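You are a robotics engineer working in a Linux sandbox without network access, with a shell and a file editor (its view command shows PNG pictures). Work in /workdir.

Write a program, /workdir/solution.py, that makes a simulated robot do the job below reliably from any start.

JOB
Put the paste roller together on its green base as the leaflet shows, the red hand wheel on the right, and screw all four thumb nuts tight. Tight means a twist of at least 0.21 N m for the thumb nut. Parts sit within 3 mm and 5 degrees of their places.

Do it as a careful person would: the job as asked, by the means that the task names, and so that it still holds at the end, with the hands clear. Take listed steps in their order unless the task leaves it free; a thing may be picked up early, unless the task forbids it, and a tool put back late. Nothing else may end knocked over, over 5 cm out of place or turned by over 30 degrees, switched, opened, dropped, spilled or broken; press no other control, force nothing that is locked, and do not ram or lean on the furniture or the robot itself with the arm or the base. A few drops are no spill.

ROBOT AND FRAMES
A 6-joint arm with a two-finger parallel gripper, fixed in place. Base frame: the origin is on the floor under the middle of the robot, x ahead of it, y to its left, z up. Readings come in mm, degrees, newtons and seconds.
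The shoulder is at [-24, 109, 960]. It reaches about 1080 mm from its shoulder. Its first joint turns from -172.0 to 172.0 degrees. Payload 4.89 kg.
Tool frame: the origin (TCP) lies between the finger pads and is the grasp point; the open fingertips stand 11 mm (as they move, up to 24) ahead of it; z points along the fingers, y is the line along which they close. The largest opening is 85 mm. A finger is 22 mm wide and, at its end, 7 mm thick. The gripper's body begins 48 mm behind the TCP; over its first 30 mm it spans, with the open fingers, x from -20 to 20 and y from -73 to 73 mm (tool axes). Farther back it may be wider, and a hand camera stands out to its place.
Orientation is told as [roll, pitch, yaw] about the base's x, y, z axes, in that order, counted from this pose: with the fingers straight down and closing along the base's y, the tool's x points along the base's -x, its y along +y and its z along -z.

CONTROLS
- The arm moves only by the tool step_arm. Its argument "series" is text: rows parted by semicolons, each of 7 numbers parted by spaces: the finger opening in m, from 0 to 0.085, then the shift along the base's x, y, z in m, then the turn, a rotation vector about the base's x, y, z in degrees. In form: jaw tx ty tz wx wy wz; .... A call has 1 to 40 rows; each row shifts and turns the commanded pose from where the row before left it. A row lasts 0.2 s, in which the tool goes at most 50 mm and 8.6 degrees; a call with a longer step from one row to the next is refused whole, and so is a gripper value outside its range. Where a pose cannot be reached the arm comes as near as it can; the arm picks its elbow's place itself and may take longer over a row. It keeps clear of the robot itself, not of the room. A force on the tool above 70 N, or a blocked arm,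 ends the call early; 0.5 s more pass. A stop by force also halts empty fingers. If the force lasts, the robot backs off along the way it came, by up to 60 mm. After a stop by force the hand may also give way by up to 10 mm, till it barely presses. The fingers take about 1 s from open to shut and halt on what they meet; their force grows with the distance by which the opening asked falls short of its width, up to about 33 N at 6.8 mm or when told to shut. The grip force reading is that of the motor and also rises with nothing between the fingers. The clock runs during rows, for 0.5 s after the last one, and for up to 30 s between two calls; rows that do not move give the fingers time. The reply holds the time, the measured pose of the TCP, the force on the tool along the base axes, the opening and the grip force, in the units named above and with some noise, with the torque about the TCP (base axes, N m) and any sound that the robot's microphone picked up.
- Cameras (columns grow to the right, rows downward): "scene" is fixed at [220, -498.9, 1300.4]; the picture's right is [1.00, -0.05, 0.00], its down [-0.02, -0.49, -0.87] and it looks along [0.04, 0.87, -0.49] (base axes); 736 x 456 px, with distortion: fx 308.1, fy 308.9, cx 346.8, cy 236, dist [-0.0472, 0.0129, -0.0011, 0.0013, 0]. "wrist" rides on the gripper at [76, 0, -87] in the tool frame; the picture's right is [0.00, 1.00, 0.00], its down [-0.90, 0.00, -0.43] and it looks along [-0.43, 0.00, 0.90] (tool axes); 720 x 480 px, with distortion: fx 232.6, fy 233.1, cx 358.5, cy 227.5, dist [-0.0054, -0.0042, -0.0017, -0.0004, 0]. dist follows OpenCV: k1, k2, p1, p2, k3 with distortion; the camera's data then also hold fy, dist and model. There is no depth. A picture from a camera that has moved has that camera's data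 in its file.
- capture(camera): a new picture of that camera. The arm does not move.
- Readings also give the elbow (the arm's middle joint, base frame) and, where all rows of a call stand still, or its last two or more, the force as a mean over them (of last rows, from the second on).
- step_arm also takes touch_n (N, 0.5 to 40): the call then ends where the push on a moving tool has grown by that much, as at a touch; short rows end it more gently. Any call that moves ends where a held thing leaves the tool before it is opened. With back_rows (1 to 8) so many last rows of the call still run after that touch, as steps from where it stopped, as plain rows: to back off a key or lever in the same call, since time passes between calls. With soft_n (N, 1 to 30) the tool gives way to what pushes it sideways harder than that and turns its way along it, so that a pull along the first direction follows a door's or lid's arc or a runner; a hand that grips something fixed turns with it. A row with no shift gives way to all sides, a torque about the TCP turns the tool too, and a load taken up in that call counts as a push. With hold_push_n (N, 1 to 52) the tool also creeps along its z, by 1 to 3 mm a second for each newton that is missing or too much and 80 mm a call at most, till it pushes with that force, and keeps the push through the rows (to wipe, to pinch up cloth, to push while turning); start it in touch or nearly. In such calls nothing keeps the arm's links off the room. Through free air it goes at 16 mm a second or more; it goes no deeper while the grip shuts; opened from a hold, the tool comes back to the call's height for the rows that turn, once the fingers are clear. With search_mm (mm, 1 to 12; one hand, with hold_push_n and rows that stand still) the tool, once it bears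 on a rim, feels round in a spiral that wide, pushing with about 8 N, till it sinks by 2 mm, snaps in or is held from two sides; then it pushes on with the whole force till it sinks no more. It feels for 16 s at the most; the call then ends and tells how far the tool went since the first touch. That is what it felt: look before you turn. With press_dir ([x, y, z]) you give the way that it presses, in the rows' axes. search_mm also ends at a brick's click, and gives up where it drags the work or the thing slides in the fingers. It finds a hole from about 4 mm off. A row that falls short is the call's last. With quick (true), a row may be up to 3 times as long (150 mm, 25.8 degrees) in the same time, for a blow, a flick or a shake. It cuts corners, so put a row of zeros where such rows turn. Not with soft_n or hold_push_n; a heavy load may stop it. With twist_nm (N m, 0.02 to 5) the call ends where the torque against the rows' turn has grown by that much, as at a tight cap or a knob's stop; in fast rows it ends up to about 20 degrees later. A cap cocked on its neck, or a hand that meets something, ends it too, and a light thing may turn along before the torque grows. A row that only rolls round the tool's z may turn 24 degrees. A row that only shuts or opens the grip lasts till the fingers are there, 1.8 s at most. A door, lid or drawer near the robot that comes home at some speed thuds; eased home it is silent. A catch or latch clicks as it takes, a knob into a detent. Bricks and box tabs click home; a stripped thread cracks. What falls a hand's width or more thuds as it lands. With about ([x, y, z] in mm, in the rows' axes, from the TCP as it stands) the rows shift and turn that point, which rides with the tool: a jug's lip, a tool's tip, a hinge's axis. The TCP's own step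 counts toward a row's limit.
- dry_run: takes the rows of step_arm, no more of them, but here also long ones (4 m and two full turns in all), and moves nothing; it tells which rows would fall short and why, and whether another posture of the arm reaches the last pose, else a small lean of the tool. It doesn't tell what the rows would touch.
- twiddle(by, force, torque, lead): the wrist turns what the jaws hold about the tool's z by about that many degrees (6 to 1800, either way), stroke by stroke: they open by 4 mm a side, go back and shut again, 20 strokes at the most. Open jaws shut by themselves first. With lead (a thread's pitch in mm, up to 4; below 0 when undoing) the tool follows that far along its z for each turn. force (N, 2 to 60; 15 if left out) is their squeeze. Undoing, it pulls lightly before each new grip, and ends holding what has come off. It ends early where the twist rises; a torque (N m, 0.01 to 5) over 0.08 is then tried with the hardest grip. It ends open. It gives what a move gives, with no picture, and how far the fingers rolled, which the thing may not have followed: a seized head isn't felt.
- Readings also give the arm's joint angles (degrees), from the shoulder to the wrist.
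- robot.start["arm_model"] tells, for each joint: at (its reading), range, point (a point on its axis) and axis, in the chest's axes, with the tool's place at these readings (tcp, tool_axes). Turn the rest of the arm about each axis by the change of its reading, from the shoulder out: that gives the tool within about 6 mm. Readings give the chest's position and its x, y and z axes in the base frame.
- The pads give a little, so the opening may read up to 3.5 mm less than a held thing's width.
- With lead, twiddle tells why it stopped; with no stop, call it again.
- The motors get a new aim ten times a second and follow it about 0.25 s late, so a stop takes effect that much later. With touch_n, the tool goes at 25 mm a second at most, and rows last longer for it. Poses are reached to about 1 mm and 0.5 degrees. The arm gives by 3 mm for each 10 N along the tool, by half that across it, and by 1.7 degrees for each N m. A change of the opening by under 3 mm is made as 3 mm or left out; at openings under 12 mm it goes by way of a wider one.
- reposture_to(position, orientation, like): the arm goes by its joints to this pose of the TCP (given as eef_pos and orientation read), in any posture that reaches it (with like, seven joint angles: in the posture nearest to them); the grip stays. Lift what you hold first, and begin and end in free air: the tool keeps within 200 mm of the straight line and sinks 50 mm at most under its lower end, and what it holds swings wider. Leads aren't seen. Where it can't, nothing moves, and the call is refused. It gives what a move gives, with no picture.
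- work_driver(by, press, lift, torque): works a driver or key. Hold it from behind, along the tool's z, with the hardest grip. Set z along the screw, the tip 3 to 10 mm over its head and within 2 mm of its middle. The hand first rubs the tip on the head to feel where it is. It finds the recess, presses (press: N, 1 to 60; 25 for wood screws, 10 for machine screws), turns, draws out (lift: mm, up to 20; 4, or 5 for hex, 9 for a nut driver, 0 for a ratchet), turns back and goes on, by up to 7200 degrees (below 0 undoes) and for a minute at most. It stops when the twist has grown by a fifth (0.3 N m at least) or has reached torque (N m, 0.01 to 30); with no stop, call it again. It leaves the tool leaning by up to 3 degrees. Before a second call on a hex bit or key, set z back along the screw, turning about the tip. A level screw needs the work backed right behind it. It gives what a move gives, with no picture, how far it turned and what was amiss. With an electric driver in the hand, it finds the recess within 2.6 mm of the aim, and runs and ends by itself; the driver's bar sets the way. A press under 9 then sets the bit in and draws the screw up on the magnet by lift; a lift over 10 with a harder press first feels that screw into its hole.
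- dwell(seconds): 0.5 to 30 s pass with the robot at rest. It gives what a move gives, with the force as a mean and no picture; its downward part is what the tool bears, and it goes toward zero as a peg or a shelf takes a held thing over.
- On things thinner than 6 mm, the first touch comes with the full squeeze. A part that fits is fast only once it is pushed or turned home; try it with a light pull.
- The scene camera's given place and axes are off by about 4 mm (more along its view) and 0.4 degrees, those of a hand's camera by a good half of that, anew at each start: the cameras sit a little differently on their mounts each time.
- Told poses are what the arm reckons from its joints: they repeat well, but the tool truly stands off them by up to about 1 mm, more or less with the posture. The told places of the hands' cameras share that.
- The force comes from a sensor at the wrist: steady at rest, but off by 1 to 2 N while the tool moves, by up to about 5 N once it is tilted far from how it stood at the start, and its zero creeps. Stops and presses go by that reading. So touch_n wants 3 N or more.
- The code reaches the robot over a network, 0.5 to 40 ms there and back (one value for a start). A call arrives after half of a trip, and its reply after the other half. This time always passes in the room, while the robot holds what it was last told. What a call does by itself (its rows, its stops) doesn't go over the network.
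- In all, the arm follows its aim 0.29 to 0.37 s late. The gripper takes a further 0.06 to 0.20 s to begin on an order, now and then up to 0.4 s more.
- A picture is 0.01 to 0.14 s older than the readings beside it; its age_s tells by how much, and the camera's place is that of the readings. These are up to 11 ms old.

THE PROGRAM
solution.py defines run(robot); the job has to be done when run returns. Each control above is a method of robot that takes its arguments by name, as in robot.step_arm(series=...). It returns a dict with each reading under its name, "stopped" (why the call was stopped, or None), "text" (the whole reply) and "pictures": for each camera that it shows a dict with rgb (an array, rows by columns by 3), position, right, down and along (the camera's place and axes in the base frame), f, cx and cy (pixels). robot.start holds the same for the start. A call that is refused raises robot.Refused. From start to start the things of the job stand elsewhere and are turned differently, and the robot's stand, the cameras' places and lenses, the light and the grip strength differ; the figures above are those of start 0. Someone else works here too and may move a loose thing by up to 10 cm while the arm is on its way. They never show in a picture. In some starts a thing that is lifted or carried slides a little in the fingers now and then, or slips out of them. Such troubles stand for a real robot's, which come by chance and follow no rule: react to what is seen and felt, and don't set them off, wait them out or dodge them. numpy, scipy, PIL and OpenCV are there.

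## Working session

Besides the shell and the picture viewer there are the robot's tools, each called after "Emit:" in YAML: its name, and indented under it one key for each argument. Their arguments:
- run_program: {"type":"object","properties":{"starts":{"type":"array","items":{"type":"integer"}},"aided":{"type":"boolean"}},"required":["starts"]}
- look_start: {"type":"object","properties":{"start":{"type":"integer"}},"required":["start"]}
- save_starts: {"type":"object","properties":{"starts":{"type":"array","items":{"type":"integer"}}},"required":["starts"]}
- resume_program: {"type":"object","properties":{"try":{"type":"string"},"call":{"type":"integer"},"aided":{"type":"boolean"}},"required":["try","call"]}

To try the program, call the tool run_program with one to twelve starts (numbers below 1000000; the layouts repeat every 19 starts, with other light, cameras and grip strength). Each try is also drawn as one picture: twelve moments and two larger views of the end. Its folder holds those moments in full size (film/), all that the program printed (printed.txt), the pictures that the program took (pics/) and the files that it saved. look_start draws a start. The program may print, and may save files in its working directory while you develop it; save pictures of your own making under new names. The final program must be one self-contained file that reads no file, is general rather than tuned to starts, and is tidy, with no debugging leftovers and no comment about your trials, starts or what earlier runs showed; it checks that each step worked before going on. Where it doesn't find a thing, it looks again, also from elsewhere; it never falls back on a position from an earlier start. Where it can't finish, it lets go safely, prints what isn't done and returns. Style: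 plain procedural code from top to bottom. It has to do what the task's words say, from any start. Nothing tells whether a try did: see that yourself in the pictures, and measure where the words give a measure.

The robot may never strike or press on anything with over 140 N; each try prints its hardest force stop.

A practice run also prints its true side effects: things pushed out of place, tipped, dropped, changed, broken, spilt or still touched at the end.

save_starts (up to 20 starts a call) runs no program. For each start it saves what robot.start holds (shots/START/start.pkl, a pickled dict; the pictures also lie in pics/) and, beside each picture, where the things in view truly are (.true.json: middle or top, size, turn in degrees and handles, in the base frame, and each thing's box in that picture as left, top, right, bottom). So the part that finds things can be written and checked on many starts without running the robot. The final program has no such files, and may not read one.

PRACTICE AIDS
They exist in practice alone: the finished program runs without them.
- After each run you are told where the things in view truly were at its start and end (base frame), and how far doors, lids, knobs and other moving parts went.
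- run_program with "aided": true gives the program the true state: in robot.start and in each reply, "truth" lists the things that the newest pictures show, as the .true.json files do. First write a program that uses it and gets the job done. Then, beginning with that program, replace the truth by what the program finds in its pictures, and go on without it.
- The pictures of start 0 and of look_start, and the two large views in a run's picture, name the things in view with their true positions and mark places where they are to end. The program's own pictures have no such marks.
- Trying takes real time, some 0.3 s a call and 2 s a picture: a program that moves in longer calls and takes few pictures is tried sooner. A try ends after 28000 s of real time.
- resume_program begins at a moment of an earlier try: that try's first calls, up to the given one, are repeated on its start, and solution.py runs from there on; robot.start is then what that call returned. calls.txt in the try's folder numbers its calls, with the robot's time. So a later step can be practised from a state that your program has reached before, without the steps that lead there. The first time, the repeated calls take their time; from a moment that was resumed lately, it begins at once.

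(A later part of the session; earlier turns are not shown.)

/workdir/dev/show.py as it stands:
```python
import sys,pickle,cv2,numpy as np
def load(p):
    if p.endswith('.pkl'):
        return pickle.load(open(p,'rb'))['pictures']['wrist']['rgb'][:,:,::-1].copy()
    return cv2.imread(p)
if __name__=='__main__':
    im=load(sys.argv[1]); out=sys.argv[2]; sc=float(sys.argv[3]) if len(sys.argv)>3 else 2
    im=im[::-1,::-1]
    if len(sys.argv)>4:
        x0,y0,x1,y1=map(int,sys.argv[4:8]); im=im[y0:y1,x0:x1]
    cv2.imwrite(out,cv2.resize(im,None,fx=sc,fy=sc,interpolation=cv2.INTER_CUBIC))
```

```bash
cd /workdir; cat > dev/mont.py <<'EOF'
import sys,cv2,numpy as np,os
sys.path.insert(0,'/workdir/dev')
from show import load
# mont.py out cols scale x0 y0 x1 y1 dir names...
out=sys.argv[1];cols=int(sys.argv[2]);sc=float(sys.argv[3]);x0,y0,x1,y1=map(int,sys.argv[4:8]);d=sys.argv[8]
ims=[]
for n in sys.argv[9:]:
    p=os.path.join(d,n if '.' in n else n+'.pkl')
    im=cv2.resize(load(p)[::-1,::-1][y0:y1,x0:x1],None,fx=sc,fy=sc,interpolation=cv2.INTER_CUBIC)
    ims.append(cv2.putText(im,n,(5,20),0,0.6,(0,255,255),1))
while len(ims)%cols: ims.append(ims[0]*0)
cv2.imwrite(out,np.vstack([np.hstack(ims[i:i+cols]) for i in range(0,len(ims),cols)]))
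EOF
python3 dev/mont.py v/m1.png 2 2 170 170 550 480 runs/005_start7 ch_0 ch_90 ch_side ch_side2
python3 dev/mont.py v/m2.png 2 1.5 100 170 620 480 runs/005_start7 feed_0 feed_90 feed_-90 feed_side2 feed_end0 feed_end
python3 dev/mont.py v/m3.png 3 4 290 200 430 350 runs/005_start7 blk_0 blk_60 blk_s1 blk_s2 nut_0 nut_90
```

```text
(no output)
```

View /workdir/v/m1.png

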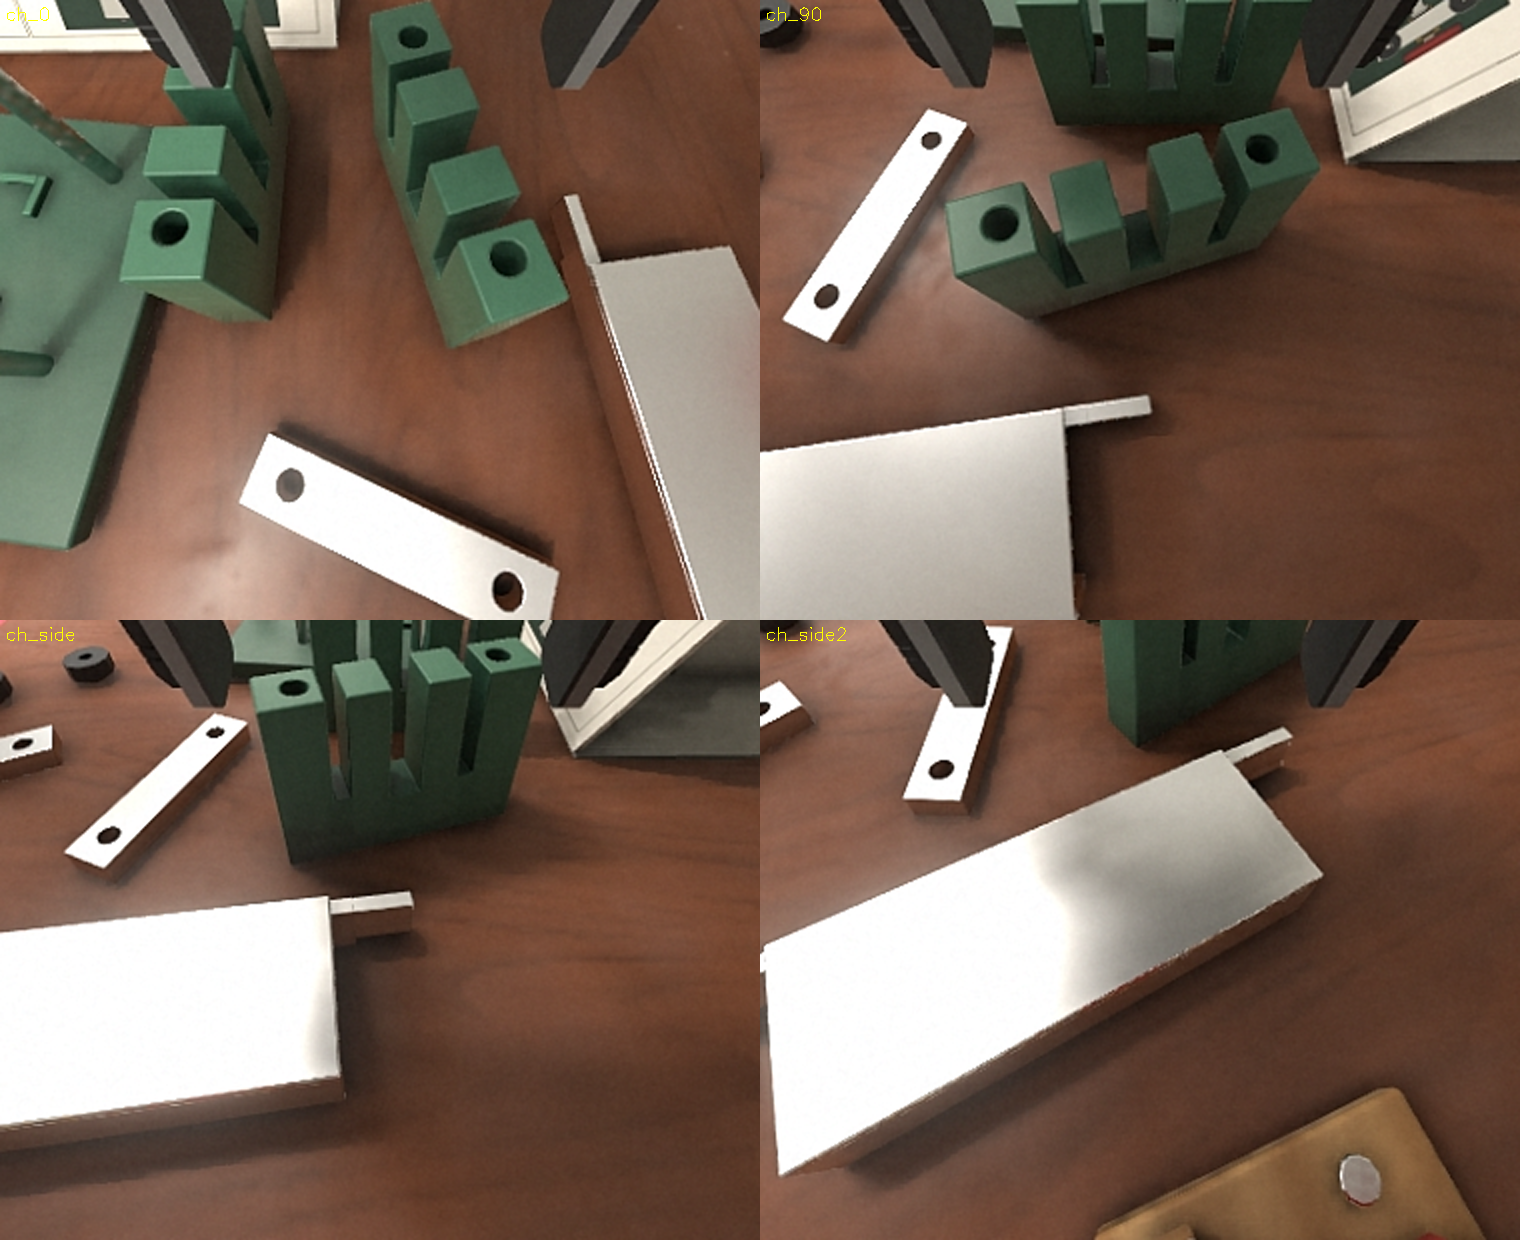

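View /workdir/v/m2.png

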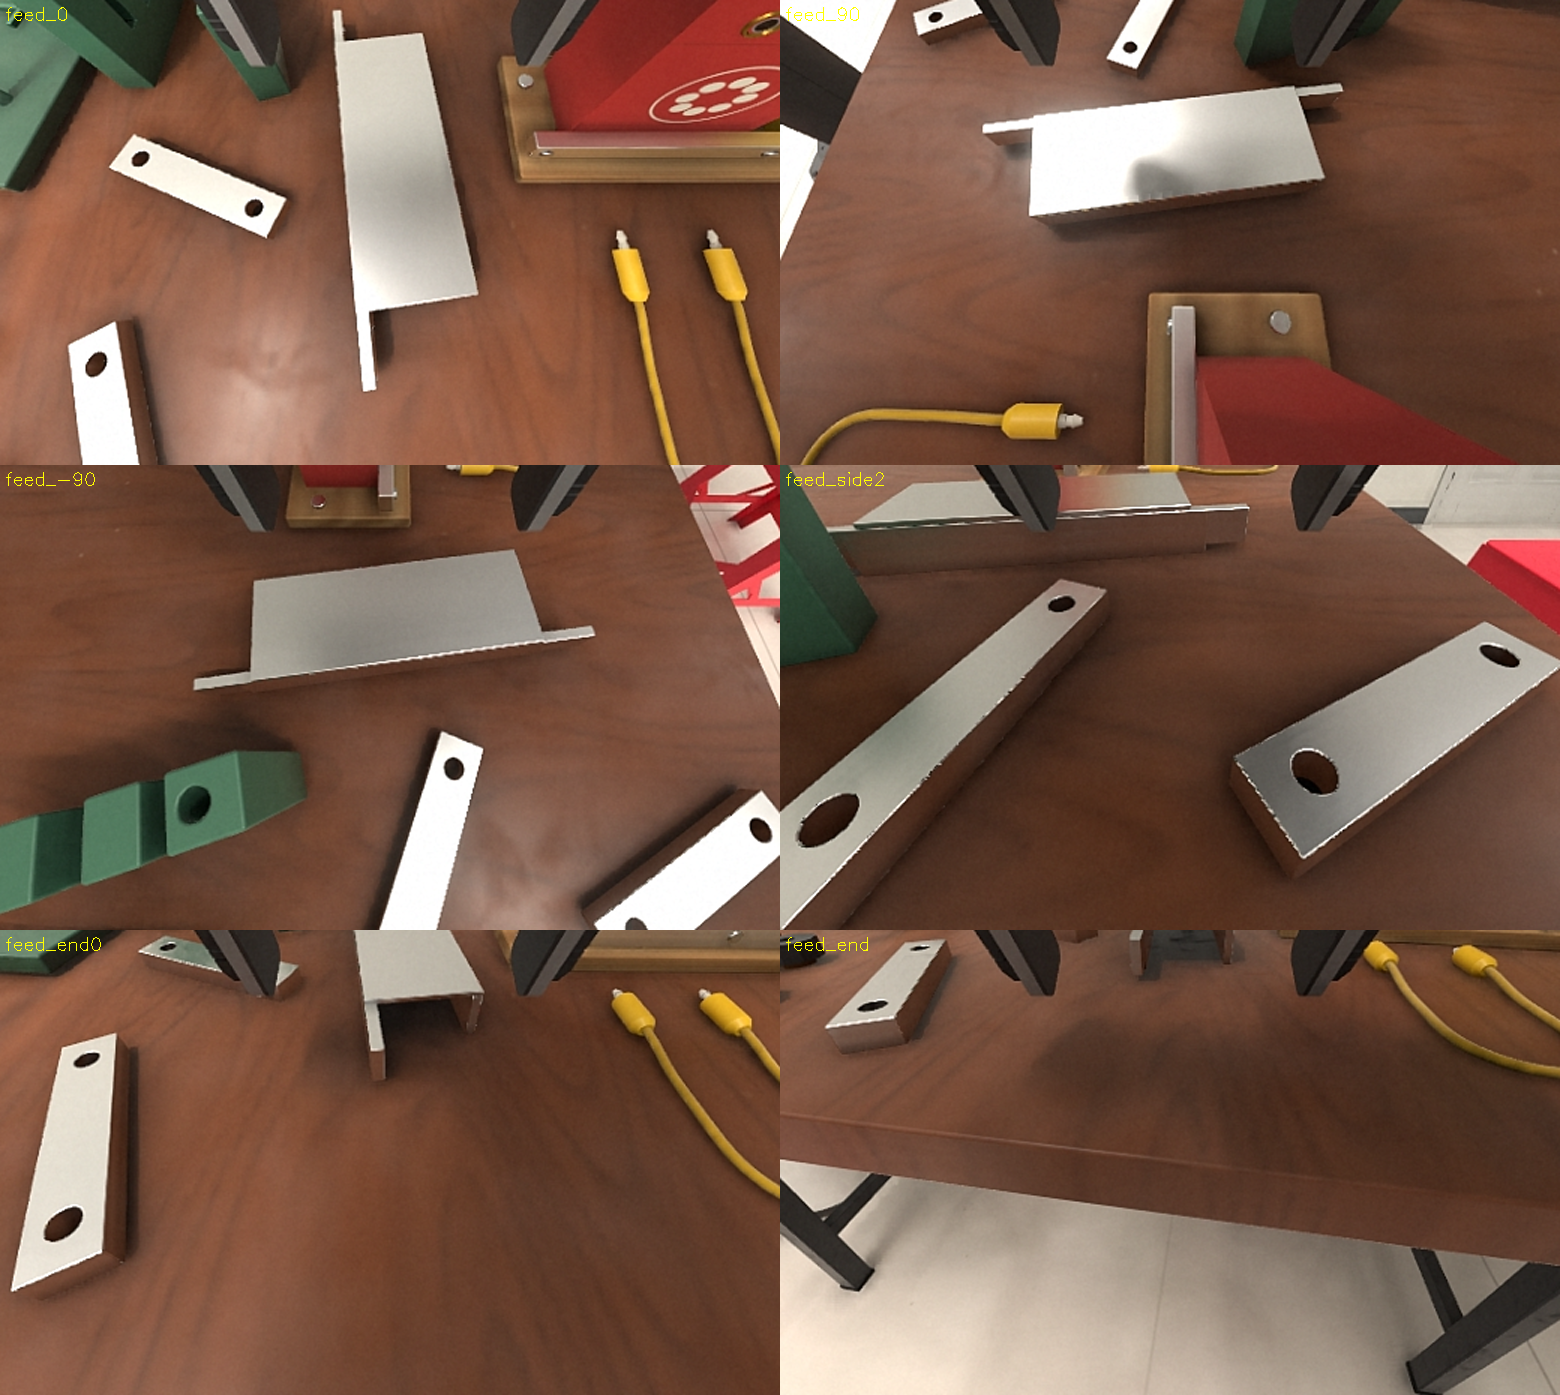

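View /workdir/v/m3.png

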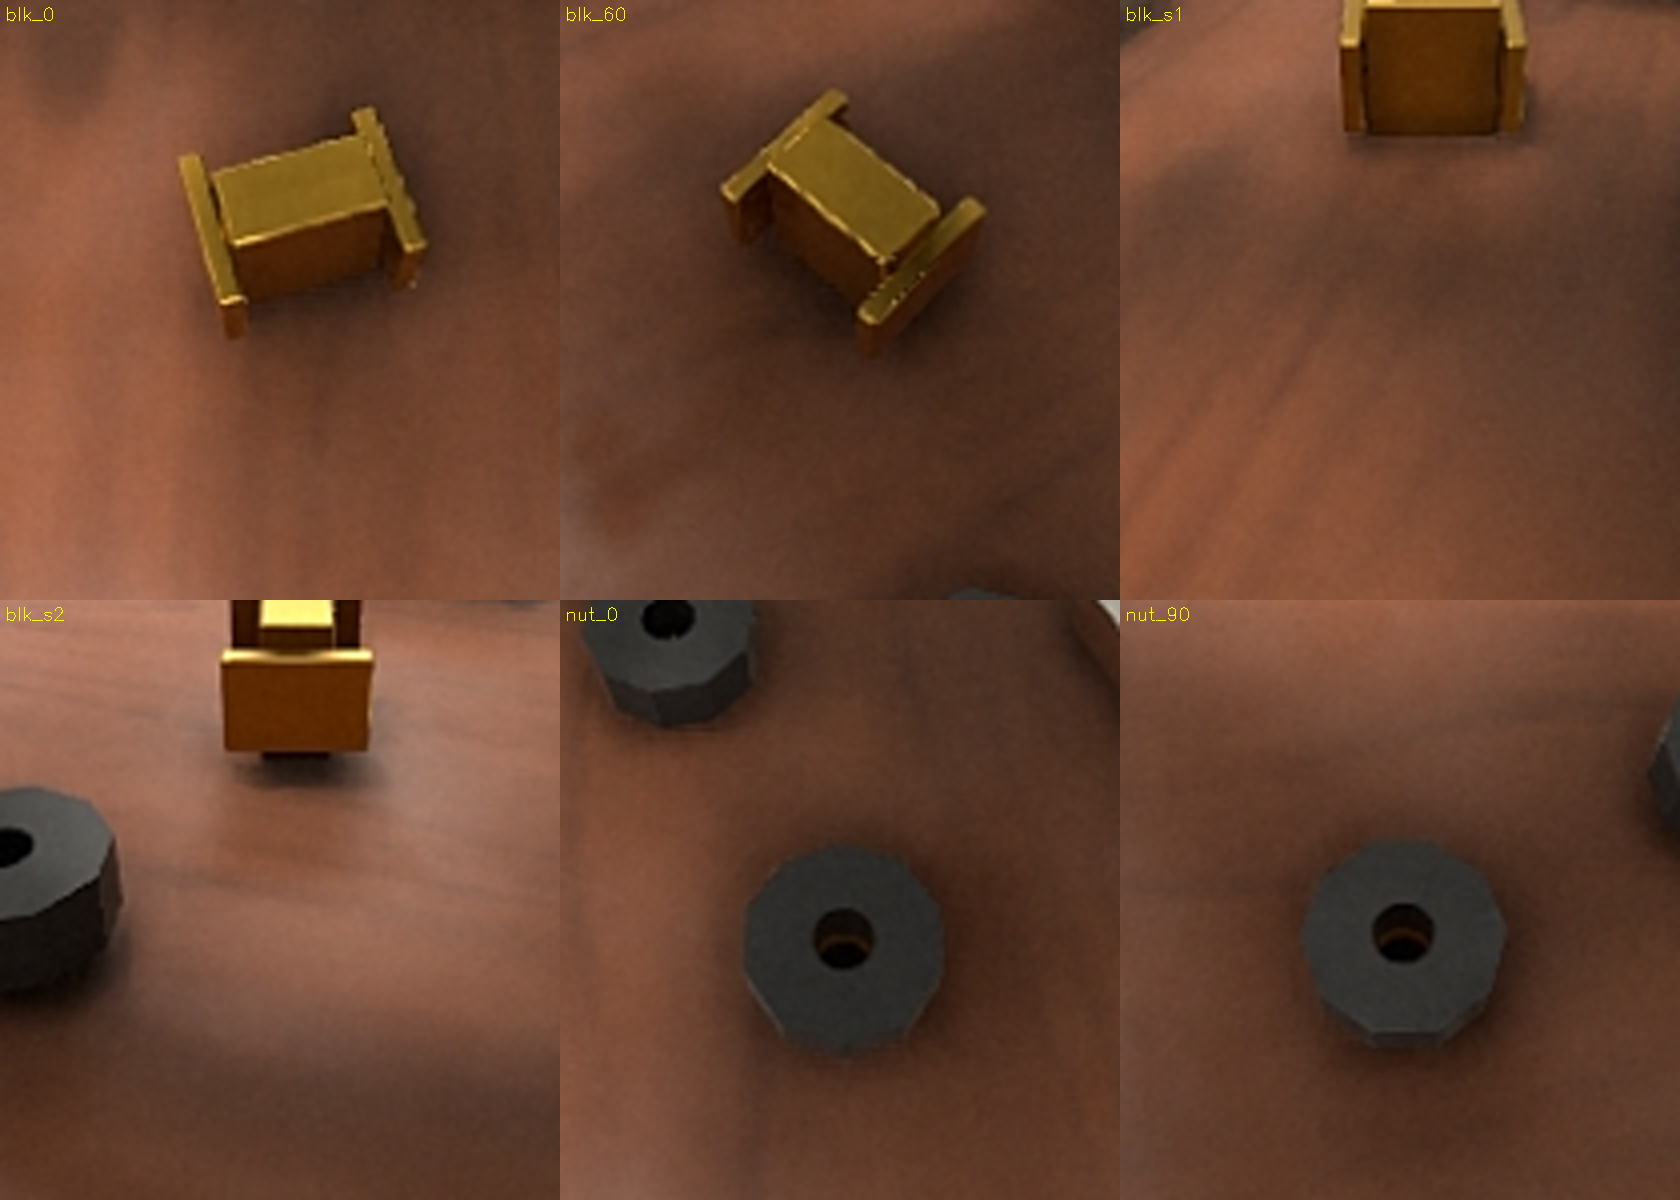

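```bash
cd /workdir; python3 dev/mont.py v/m1.png 2 1.5 100 150 620 480 runs/005_start7 rack_0 rack_90 rack_-90 rack_s base_0 tr_0
cat > dev/lib0.py <<'EOF'
import numpy as np, cv2, pickle, json
from scipy.spatial.transform import Rotation as Rot
R0 = np.diag([-1.0, 1.0, -1.0])
S = {}
def ori(roll=0, pitch=0, yaw=0):
    return Rot.from_euler('xyz', [roll, pitch, yaw], degrees=True).as_matrix() @ R0
def note(r):
    S['r'] = r
    S['p'] = np.array(r['eef_pos'], float)
    S['e'] = np.array(r['orientation'], float)
    return r
def init(robot):
    S['robot'] = robot; note(robot.start); S['jaw'] = 85.0; S['n'] = 0
def brief(r):
    return '%s %s F%s T%s w%s f%s %s' % (r['eef_pos'], r['orientation'], r['ft_force'], r['wrist_torque'], r['grip_width'], r['finger_force'], r['stopped'])
def move(p, e=None, jaw=None, step=45, turn=7.5, hold=1, **kw):
    if jaw is not None: S['jaw'] = jaw
    e = S['e'] if e is None else np.array(e, float)
    d = np.array(p, float) - S['p']
    n = int(max(1, np.ceil(np.linalg.norm(d) / step), np.ceil(np.linalg.norm(e - S['e']) / turn)))
    Rs = [ori(*(S['e'] + (e - S['e']) * k / n)) for k in range(n + 1)]
    rows = ['%.5f %.6f %.6f %.6f %.4f %.4f %.4f' % (S['jaw'] / 1000, *(d / n / 1000), *Rot.from_matrix(Rs[k + 1] @ Rs[k].T).as_rotvec(degrees=True)) for k in range(n)]
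    rows += ['%.5f 0 0 0 0 0 0' % (S['jaw'] / 1000)] * hold
    r = note(S['robot'].step_arm(series='; '.join(rows), **kw))
    print('move', np.round(p, 1), e, '->', brief(r))
    return r
def raw(rows, **kw):
    r = note(S['robot'].step_arm(series='; '.join('%.5f %.6f %.6f %.6f %.4f %.4f %.4f' % (S['jaw'] / 1000, *(np.array(w[:3]) / 1000), *w[3:]) for w in rows), **kw))
    print('raw', rows[0], len(rows), '->', brief(r))
    return r
def snap(name):
    r = S['robot'].capture(camera='wrist')
    r['last'] = S['r']
    pickle.dump(r, open('%s.pkl' % name, 'wb'))
    return r
def view(name, p, rpy):
    move(p, rpy, hold=2); return snap(name)
EOF
cat dev/lib0.py > solution.py; cat >> solution.py <<'EOF'
def run(robot):
    init(robot)
    move([700, 30, 1000], (0, 0, 0))
    view('base_90', [825, 48, 930], (0, 0, 90))
    view('base_l', [850, 120, 900], (0, 0, 0))
    view('base_r', [850, -70, 900], (0, 0, 0))
    Z = [0] * 6
    for k in range(3): raw([Z] * 2)
    for k in range(3):
        P = robot.capture(camera='wrist')['pictures']['wrist']; print(P['position'], P['along'], P['right'])
        print(brief(robot.dwell(seconds=0.5)))
    for k in range(6): raw([[0.3, 0, 0, 0, 0, 0], Z])
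    for k in range(4): raw([[-1, 0, 0, 0, 0, 0], Z])
    for k in range(4): raw([[0, 0, 0, 0, 0, 0.2], Z])
    for k in range(8): raw([[0, 0, 5, 0, 0, 0], Z])
    for k in range(4): raw([[0, 0, 20, 0, 0, 0], Z])
    for k in range(5): move([850, -70, 900], (0, 0, 0))
    for k in range(5): move([700, 30, 900], (0, 0, 0))
    view('base_f', [720, 30, 880], (0, -35, 0))
    move([700, 30, 1000], (0, -25, 0))
    for k, y in enumerate((150, 50, -50, -120)):
        view('leafA%d' % k, [1040, y, 1020], (0, -45, 0))
    for k, y in enumerate((-100, 20, 140)):
        view('leafB%d' % k, [1010, y, 945], (0, -35, 0))
    for k, y in enumerate((40, -100)):
        view('leafC%d' % k, [990, y, 895], (0, -10, 0))
    move([850, 30, 1050], (0, 0, 0))
EOF
```

```text
(no output)
```

View /workdir/v/m1.png

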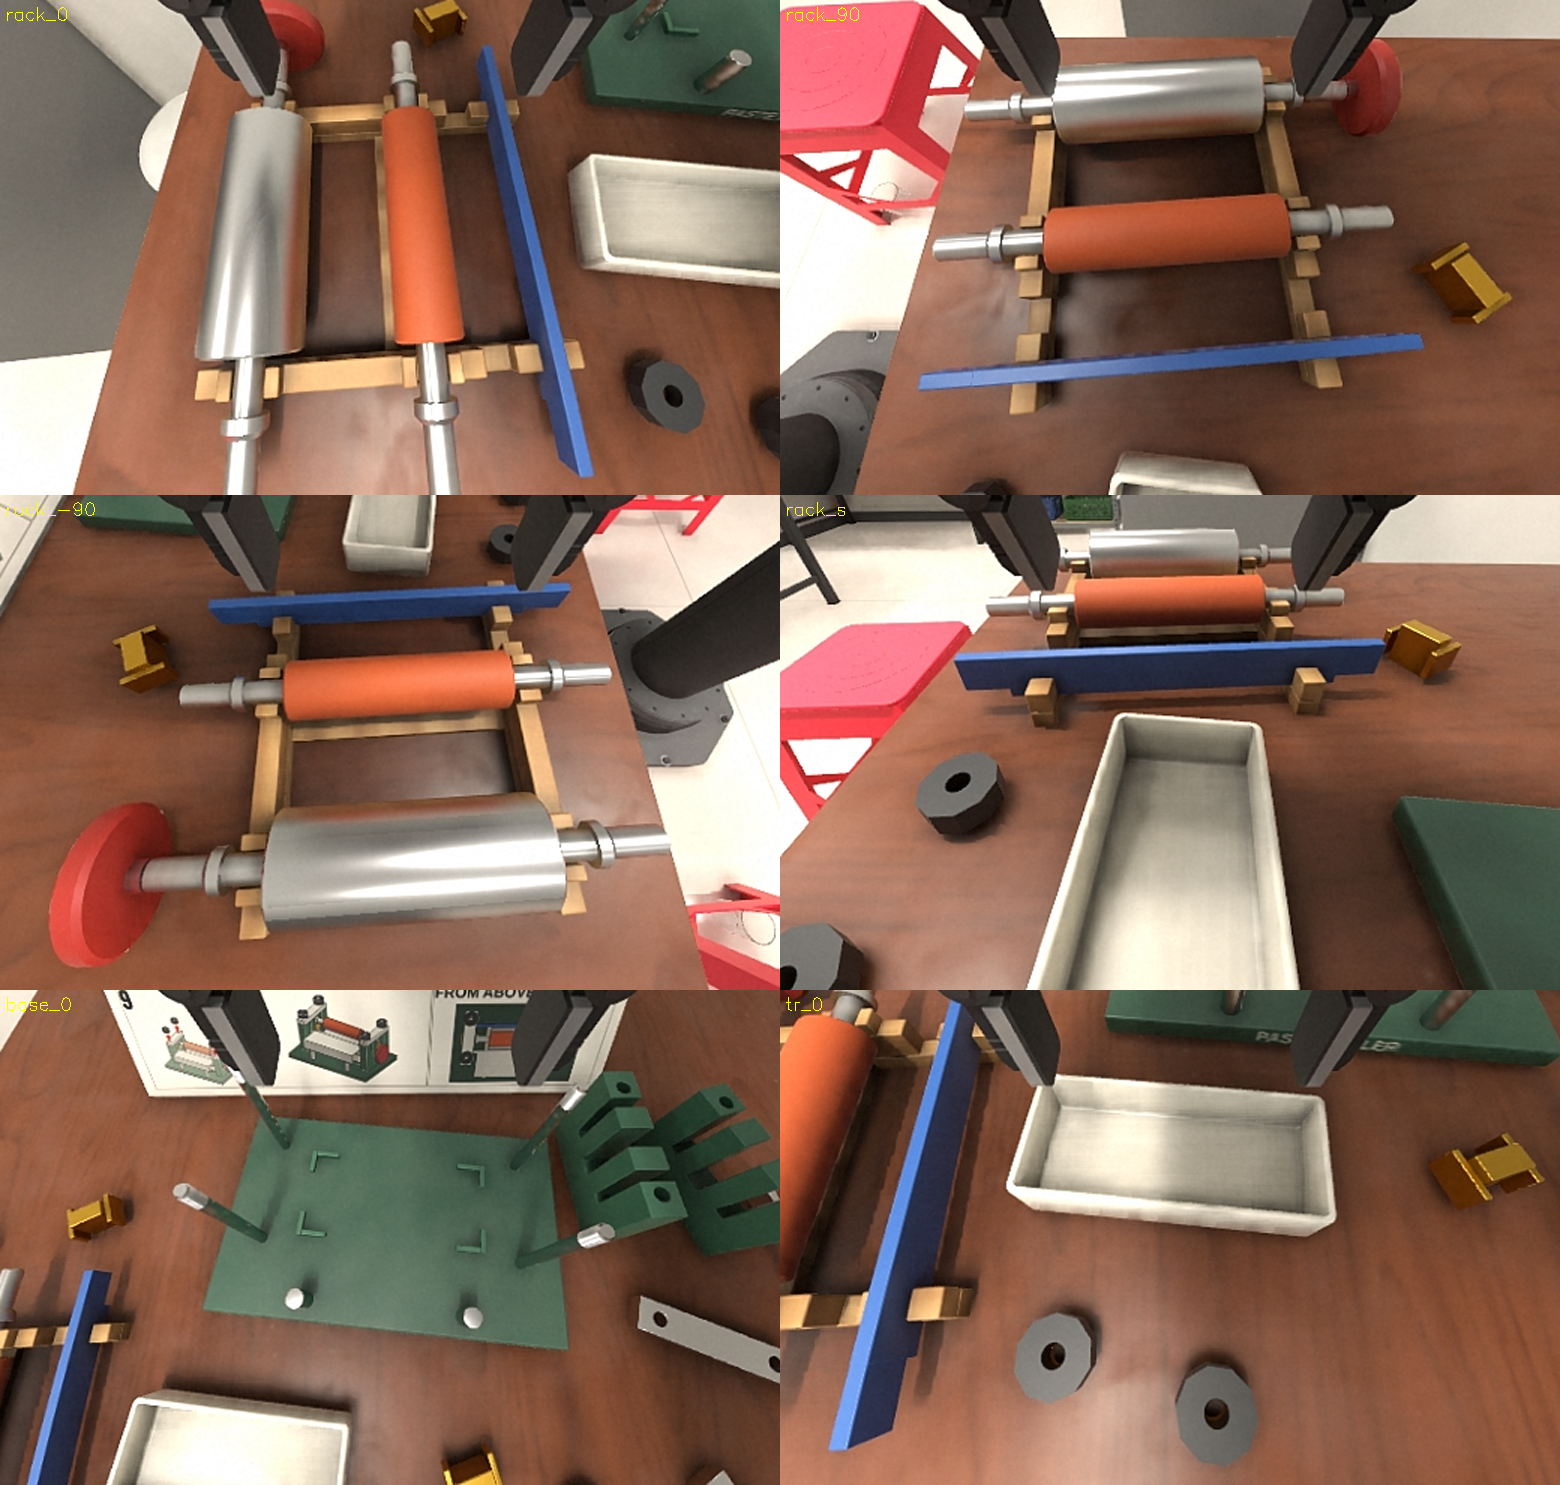

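Emit:
run_program:
  starts: [7]

```text
start 7: the program ran to its end; ended at 79 s after 74 calls; force stops 0; side effects: none; picture: runs/006_start7/film.png
truly, at the start (base frame, mm): paste roller base middle [831.0, 28.0, 804.0], turned -96.0 degrees; side cheek middle [865.0, -132.0, 781.0], turned -89.0 degrees; bearing block middle [831.0, 257.0, 753.0], turned 117.0 degrees; bridge middle [745.0, -193.0, 746.0], turned 158.0 degrees; side cheek middle [856.0, -210.0, 781.0], turned -73.0 degrees; bearing block middle [676.0, -18.0, 753.0], turned -73.0 degrees; bridge middle [626.0, -184.0, 746.0], turned -63.0 degrees; paste trough middle [684.0, 121.0, 754.0], turned -96.0 degrees; feed plate middle [760.0, -304.0, 753.0], turned 8.0 degrees; paste drum middle [687.0, 355.0, 772.0], turned 4.0 degrees; rubber roller middle [684.0, 279.0, 772.0], turned 4.0 degrees; scraper middle [687.0, 225.0, 762.0], turned 4.0 degrees; thumb nut middle [605.0, 165.0, 747.0], turned -123.0 degrees; thumb nut middle [588.0, 108.0, 747.0], turned 64.0 degrees; thumb nut middle [604.0, -111.0, 747.0], turned -17.0 degrees; thumb nut middle [657.0, -83.0, 747.0], turned -96.0 degrees
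truly, at the end (base frame, mm): paste roller base middle [831.0, 28.0, 804.0], turned -96.0 degrees; side cheek middle [865.0, -132.0, 781.0], turned -89.0 degrees; bearing block middle [831.0, 257.0, 753.0], turned 117.0 degrees; bridge middle [745.0, -193.0, 746.0], turned 158.0 degrees; side cheek middle [856.0, -210.0, 781.0], turned -73.0 degrees; bearing block middle [676.0, -18.0, 753.0], turned -73.0 degrees; bridge middle [626.0, -184.0, 746.0], turned -63.0 degrees; paste trough middle [684.0, 121.0, 754.0], turned -96.0 degrees; feed plate middle [760.0, -304.0, 753.0], turned 8.0 degrees; paste drum middle [687.0, 355.0, 772.0], turned 4.0 degrees; rubber roller middle [684.0, 279.0, 772.0], turned 4.0 degrees; scraper middle [687.0, 225.0, 762.0], turned 4.0 degrees; thumb nut middle [605.0, 165.0, 747.0], turned -123.0 degrees; thumb nut middle [588.0, 108.0, 747.0], turned 64.0 degrees; thumb nut middle [604.0, -111.0, 747.0], turned -17.0 degrees; thumb nut middle [657.0, -83.0, 747.0], turned -96.0 degrees
1, -0.9, -0.3] T[0.11, -0.01, 0.0] w85.3 f0.1 None
move [850 -70 900] [0. 0. 0.] -> [850.1, -70.6, 899.5] [0.3, 0.2, -0.1] F[-1.1, 0.3, -0.3] T[-0.06, -0.14, -0.01] w85.3 f0.0 None
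move [700  30 900] [0. 0. 0.] -> [699.2, 30.0, 900.3] [0.1, -0.3, 0.3] F[-0.4, -0.4, -0.4] T[0.07, -0.06, 0.0] w85.3 f0.1 None
move [700  30 900] [0. 0. 0.] -> [700.8, 30.1, 900.1] [-0.3, 0.1, -0.2] F[-0.5, 0.3, -0.4] T[-0.06, -0.08, -0.01] w85.3 f0.0 None
move [700  30 900] [0. 0. 0.] -> [699.8, 29.8, 900.6] [0.3, 0.1, 0.2] F[0.2, -0.3, -1.0] T[0.04, 0.01, 0.0] w85.3 f0.2 None
move [700  30 900] [0. 0. 0.] -> [699.9, 29.9, 899.0] [0.0, -0.3, -0.3] F[-0.4, 0.2, -0.4] T[-0.04, -0.05, 0.01] w85.3 f0.1 None
move [700  30 900] [0. 0. 0.] -> [699.9, 29.8, 900.3] [-0.1, 0.4, 0.2] F[-0.4, -0.6, -0.5] T[0.06, -0.06, -0.02] w85.3 f0.2 None
move [720  30 880] [  0. -35.   0.] -> [719.8, 30.0, 879.7] [-0.2, -35.1, 0.2] F[-0.1, 0.8, -2.2] T[-0.11, -0.15, -0.09] w85.3 f0.0 None
move [ 700   30 1000] [  0. -25.   0.] -> [699.9, 30.1, 1000.2] [0.0, -24.9, 0.1] F[-0.8, 0.6, -2.2] T[-0.09, -0.21, -0.08] w85.3 f0.1 None
move [1040  150 1020] [  0. -45.   0.] -> [1039.9, 149.9, 1019.6] [0.1, -45.0, -0.1] F[-0.7, 1.4, -1.9] T[-0.16, -0.21, -0.17] w85.3 f0.0 None
move [1040   50 1020] [  0. -45.   0.] -> [1040.9, 49.7, 1020.2] [0.1, -45.1, 0.0] F[-0.6, 2.1, -2.0] T[-0.23, -0.2, -0.24] w85.3 f0.0 None
move [1040  -50 1020] [  0. -45.   0.] -> [1039.5, -49.7, 1020.1] [0.1, -45.1, -0.1] F[-0.3, 1.6, -1.8] T[-0.19, -0.17, -0.19] w85.3 f0.0 None
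move [1040 -120 1020] [  0. -45.   0.] -> [1039.7, -120.2, 1019.8] [0.0, -45.0, -0.1] F[-0.4, 1.5, -2.0] T[-0.17, -0.18, -0.16] w85.3 f0.1 None
move [1010 -100  945] [  0. -35.   0.] -> [1010.5, -99.3, 945.1] [0.2, -35.0, -0.1] F[-0.2, 1.1, -1.7] T[-0.14, -0.12, -0.11] w85.3 f0.2 None
move [1010   20  945] [  0. -35.   0.] -> [1009.7, 19.8, 945.1] [-0.1, -34.8, 0.1] F[-0.7, -0.4, -1.7] T[0.03, -0.18, 0.01] w85.3 f0.2 None
move [1010  140  945] [  0. -35.   0.] -> [1010.4, 140.2, 945.0] [0.2, -35.1, -0.2] F[-1.0, 0.8, -1.3] T[-0.11, -0.19, -0.09] w85.3 f0.0 None
move [990  40 895] [  0. -10.   0.] -> [989.0, 39.4, 894.7] [-0.4, -10.1, 0.0] F[-0.3, 0.8, -0.5] T[-0.13, -0.05, -0.03] w85.3 f0.1 None
move [ 990 -100  895] [  0. -10.   0.] -> [990.6, -100.4, 895.2] [0.1, -9.8, 0.0] F[-1.4, 0.2, -1.3] T[-0.04, -0.21, -0.01] w85.3 f0.2 None
move [ 850   30 1050] [0. 0. 0.] -> [849.5, 30.3, 1050.0] [0.0, -0.3, 0.0] F[-0.2, -0.3, -1.0] T[0.06, -0.01, 0.01] w85.3 f0.0 None
```

```bash
cd /workdir; head -46 runs/006_start7/printed.txt | cut -c1-120; python3 dev/mont.py v/m1.png 2 1.5 100 150 620 480 runs/006_start7 leafA1 leafA3 leafB0 leafB1 leafC0 leafC1
```

```text
move [ 700   30 1000] [0. 0. 0.] -> [700.0, 30.5, 999.9] [-0.1, 0.0, 0.0] F[-0.4, -1.1, -0.5] T[0.13, -0.07, 0.0] w85.3 
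move [825  48 930] [ 0.  0. 90.] -> [825.0, 47.1, 929.8] [0.2, 0.1, 89.9] F[-0.8, 0.1, -0.1] T[-0.03, -0.12, 0.01] w85.3
move [850 120 900] [0. 0. 0.] -> [850.0, 119.9, 899.7] [0.1, 0.1, 0.3] F[-0.9, -0.2, -0.8] T[0.01, -0.12, 0.0] w85.3 f0.
move [850 -70 900] [0. 0. 0.] -> [850.1, -69.7, 900.5] [-0.1, -0.3, -0.1] F[0.1, -0.2, -0.5] T[0.04, 0.0, 0.0] w85.3 f0.
raw [0, 0, 0, 0, 0, 0] 2 -> [850.1, -69.5, 900.6] [-0.1, -0.3, -0.1] F[0.1, -0.2, -0.6] T[0.01, 0.02, 0.0] w85.3 f0.2 No
raw [0, 0, 0, 0, 0, 0] 2 -> [850.1, -69.5, 900.6] [-0.1, -0.3, -0.1] F[0.0, -0.3, -0.4] T[0.04, -0.01, 0.0] w85.3 f0.0 N
raw [0, 0, 0, 0, 0, 0] 2 -> [850.1, -69.5, 900.6] [-0.1, -0.3, -0.1] F[0.1, -0.5, -0.5] T[0.06, 0.01, 0.01] w85.3 f0.0 N
[773.3 -68.7 987.6] [ 4.356e-01 -8.000e-04 -9.001e-01] [ 1.2e-03  1.0e+00 -3.0e-04]
[850.1, -69.5, 900.6] [-0.1, -0.3, -0.1] F[0.2, -0.4, -0.9] T[0.05, 0.03, 0.0] w85.3 f0.0 None
[773.3 -68.7 987.6] [ 4.356e-01 -8.000e-04 -9.001e-01] [ 1.2e-03  1.0e+00 -3.0e-04]
[850.1, -69.5, 900.6] [-0.1, -0.3, -0.1] F[-0.1, -0.4, -0.6] T[0.06, -0.01, 0.01] w85.3 f0.1 None
[773.3 -68.7 987.7] [ 4.356e-01 -8.000e-04 -9.001e-01] [ 1.2e-03  1.0e+00 -3.0e-04]
[850.1, -69.5, 900.6] [-0.1, -0.3, -0.1] F[0.0, -0.2, -0.6] T[0.03, 0.01, 0.0] w85.3 f0.1 None
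raw [0.3, 0, 0, 0, 0, 0] 2 -> [850.1, -69.5, 900.6] [-0.1, -0.3, -0.1] F[0.2, -0.4, -0.7] T[0.04, 0.03, 0.0] w85.3 f0.0 
raw [0.3, 0, 0, 0, 0, 0] 2 -> [850.1, -69.5, 900.6] [-0.1, -0.3, -0.1] F[0.1, -0.3, -0.5] T[0.04, 0.03, 0.01] w85.3 f0.1
raw [0.3, 0, 0, 0, 0, 0] 2 -> [850.9, -70.1, 900.4] [-0.1, -0.3, -0.1] F[-0.1, -0.1, -0.8] T[0.01, -0.01, 0.0] w85.3 f0.
raw [0.3, 0, 0, 0, 0, 0] 2 -> [851.4, -69.4, 900.3] [-0.1, -0.3, -0.1] F[0.0, -0.4, -0.1] T[0.05, 0.01, 0.0] w85.3 f0.0 
raw [0.3, 0, 0, 0, 0, 0] 2 -> [851.4, -69.4, 900.4] [-0.1, -0.3, -0.1] F[-0.3, -0.6, -0.4] T[0.07, -0.04, 0.0] w85.3 f0.
raw [0.3, 0, 0, 0, 0, 0] 2 -> [851.4, -69.4, 900.3] [-0.1, -0.3, -0.1] F[-0.4, -0.4, -0.4] T[0.04, -0.05, -0.01] w85.3 f
raw [-1, 0, 0, 0, 0, 0] 2 -> [851.4, -69.4, 900.3] [-0.1, -0.3, -0.1] F[-0.2, -0.3, -0.4] T[0.02, -0.04, 0.0] w85.3 f0.1
raw [-1, 0, 0, 0, 0, 0] 2 -> [849.9, -69.7, 900.4] [-0.1, -0.3, -0.1] F[-0.3, -1.2, 0.0] T[0.17, -0.04, -0.01] w85.3 f0.
raw [-1, 0, 0, 0, 0, 0] 2 -> [848.9, -69.7, 900.5] [-0.1, -0.3, -0.1] F[0.2, -0.7, -0.5] T[0.1, 0.02, 0.0] w85.3 f0.1 No
raw [-1, 0, 0, 0, 0, 0] 2 -> [848.0, -69.0, 900.5] [-0.1, -0.3, -0.1] F[0.4, -1.1, -0.3] T[0.15, 0.05, 0.01] w85.3 f0.1 
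raw [0, 0, 0, 0, 0, 0.2] 2 -> [848.0, -69.1, 900.5] [-0.1, -0.3, -0.1] F[0.2, -1.1, -0.3] T[0.14, 0.04, 0.0] w85.3 f0.0 
raw [0, 0, 0, 0, 0, 0.2] 2 -> [848.0, -69.1, 900.6] [-0.1, -0.3, -0.1] F[0.4, -1.0, -0.3] T[0.13, 0.04, 0.0] w85.3 f0.0 
raw [0, 0, 0, 0, 0, 0.2] 2 -> [847.0, -70.2, 900.6] [-0.1, -0.3, 0.4] F[-0.3, -1.0, -0.5] T[0.14, -0.04, 0.0] w85.3 f0.1
raw [0, 0, 0, 0, 0, 0.2] 2 -> [847.0, -70.1, 900.6] [-0.1, -0.3, 0.4] F[-0.3, -1.0, -0.7] T[0.14, -0.05, 0.0] w85.3 f0.1
raw [0, 0, 5, 0, 0, 0] 2 -> [847.6, -69.5, 905.4] [-0.1, -0.3, 0.4] F[-0.3, -0.7, -0.9] T[0.09, -0.03, -0.01] w85.3 f0.1
raw [0, 0, 5, 0, 0, 0] 2 -> [847.6, -69.6, 910.2] [-0.1, -0.3, 0.4] F[-0.6, -1.2, -0.9] T[0.16, -0.08, -0.01] w85.3 f0.1
raw [0, 0, 5, 0, 0, 0] 2 -> [847.8, -69.5, 915.5] [-0.1, -0.3, 0.4] F[-0.8, -0.1, -0.5] T[0.01, -0.1, -0.01] w85.3 f0.0 
raw [0, 0, 5, 0, 0, 0] 2 -> [847.7, -69.3, 920.6] [-0.1, -0.3, 0.4] F[0.5, -0.2, -0.6] T[0.02, 0.06, -0.02] w85.3 f0.1 N
raw [0, 0, 5, 0, 0, 0] 2 -> [847.6, -69.4, 925.6] [-0.1, -0.3, 0.4] F[-0.7, -0.2, -0.5] T[0.01, -0.08, -0.01] w85.3 f0.0
raw [0, 0, 5, 0, 0, 0] 2 -> [847.7, -69.6, 930.5] [-0.1, -0.3, 0.4] F[-0.9, -0.6, -0.8] T[0.06, -0.13, -0.02] w85.3 f0.1
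raw [0, 0, 5, 0, 0, 0] 2 -> [847.5, -69.4, 935.2] [-0.1, -0.3, 0.4] F[-0.4, -0.4, -0.6] T[0.03, -0.05, -0.01] w85.3 f0.0
raw [0, 0, 5, 0, 0, 0] 2 -> [847.7, -69.7, 940.5] [-0.1, -0.3, 0.4] F[-0.7, -0.5, -1.0] T[0.07, -0.1, -0.02] w85.3 f0.0 
raw [0, 0, 20, 0, 0, 0] 2 -> [847.5, -69.6, 960.6] [-0.1, -0.3, 0.4] F[-0.4, -0.7, -1.1] T[0.08, -0.07, -0.02] w85.3 f0.
raw [0, 0, 20, 0, 0, 0] 2 -> [847.5, -69.5, 980.7] [-0.1, -0.3, 0.4] F[-0.1, -0.9, -0.5] T[0.11, -0.03, -0.02] w85.3 f0.
raw [0, 0, 20, 0, 0, 0] 2 -> [847.7, -69.3, 1000.1] [-0.1, -0.3, 0.4] F[0.4, -0.2, -0.8] T[0.02, 0.05, 0.0] w85.3 f0.1 N
raw [0, 0, 20, 0, 0, 0] 2 -> [847.6, -69.4, 1020.4] [-0.1, -0.3, 0.4] F[-0.2, -0.9, -1.8] T[0.09, -0.03, 0.0] w85.3 f0.0
move [850 -70 900] [0. 0. 0.] -> [850.1, -70.3, 899.7] [-0.1, -0.1, 0.4] F[-0.2, -0.6, -0.3] T[0.06, -0.03, -0.01] w85.3
move [850 -70 900] [0. 0. 0.] -> [850.1, -70.4, 899.9] [0.3, 0.2, -0.1] F[-0.6, -0.7, -0.3] T[0.07, -0.08, 0.0] w85.3 f0
move [850 -70 900] [0. 0. 0.] -> [850.1, -70.2, 900.0] [-0.5, 0.2, -0.1] F[-0.6, 0.1, 0.0] T[-0.04, -0.09, 0.0] w85.3 f0
move [850 -70 900] [0. 0. 0.] -> [850.0, -68.8, 900.5] [-0.1, -0.2, -0.1] F[-0.1, -0.9, -0.3] T[0.11, -0.01, 0.0] w85.3 
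move [850 -70 900] [0. 0. 0.] -> [850.1, -70.6, 899.5] [0.3, 0.2, -0.1] F[-1.1, 0.3, -0.3] T[-0.06, -0.14, -0.01] w85.3 
move [700  30 900] [0. 0. 0.] -> [699.2, 30.0, 900.3] [0.1, -0.3, 0.3] F[-0.4, -0.4, -0.4] T[0.07, -0.06, 0.0] w85.3 f0.
move [700  30 900] [0. 0. 0.] -> [700.8, 30.1, 900.1] [-0.3, 0.1, -0.2] F[-0.5, 0.3, -0.4] T[-0.06, -0.08, -0.01] w85.3 
```

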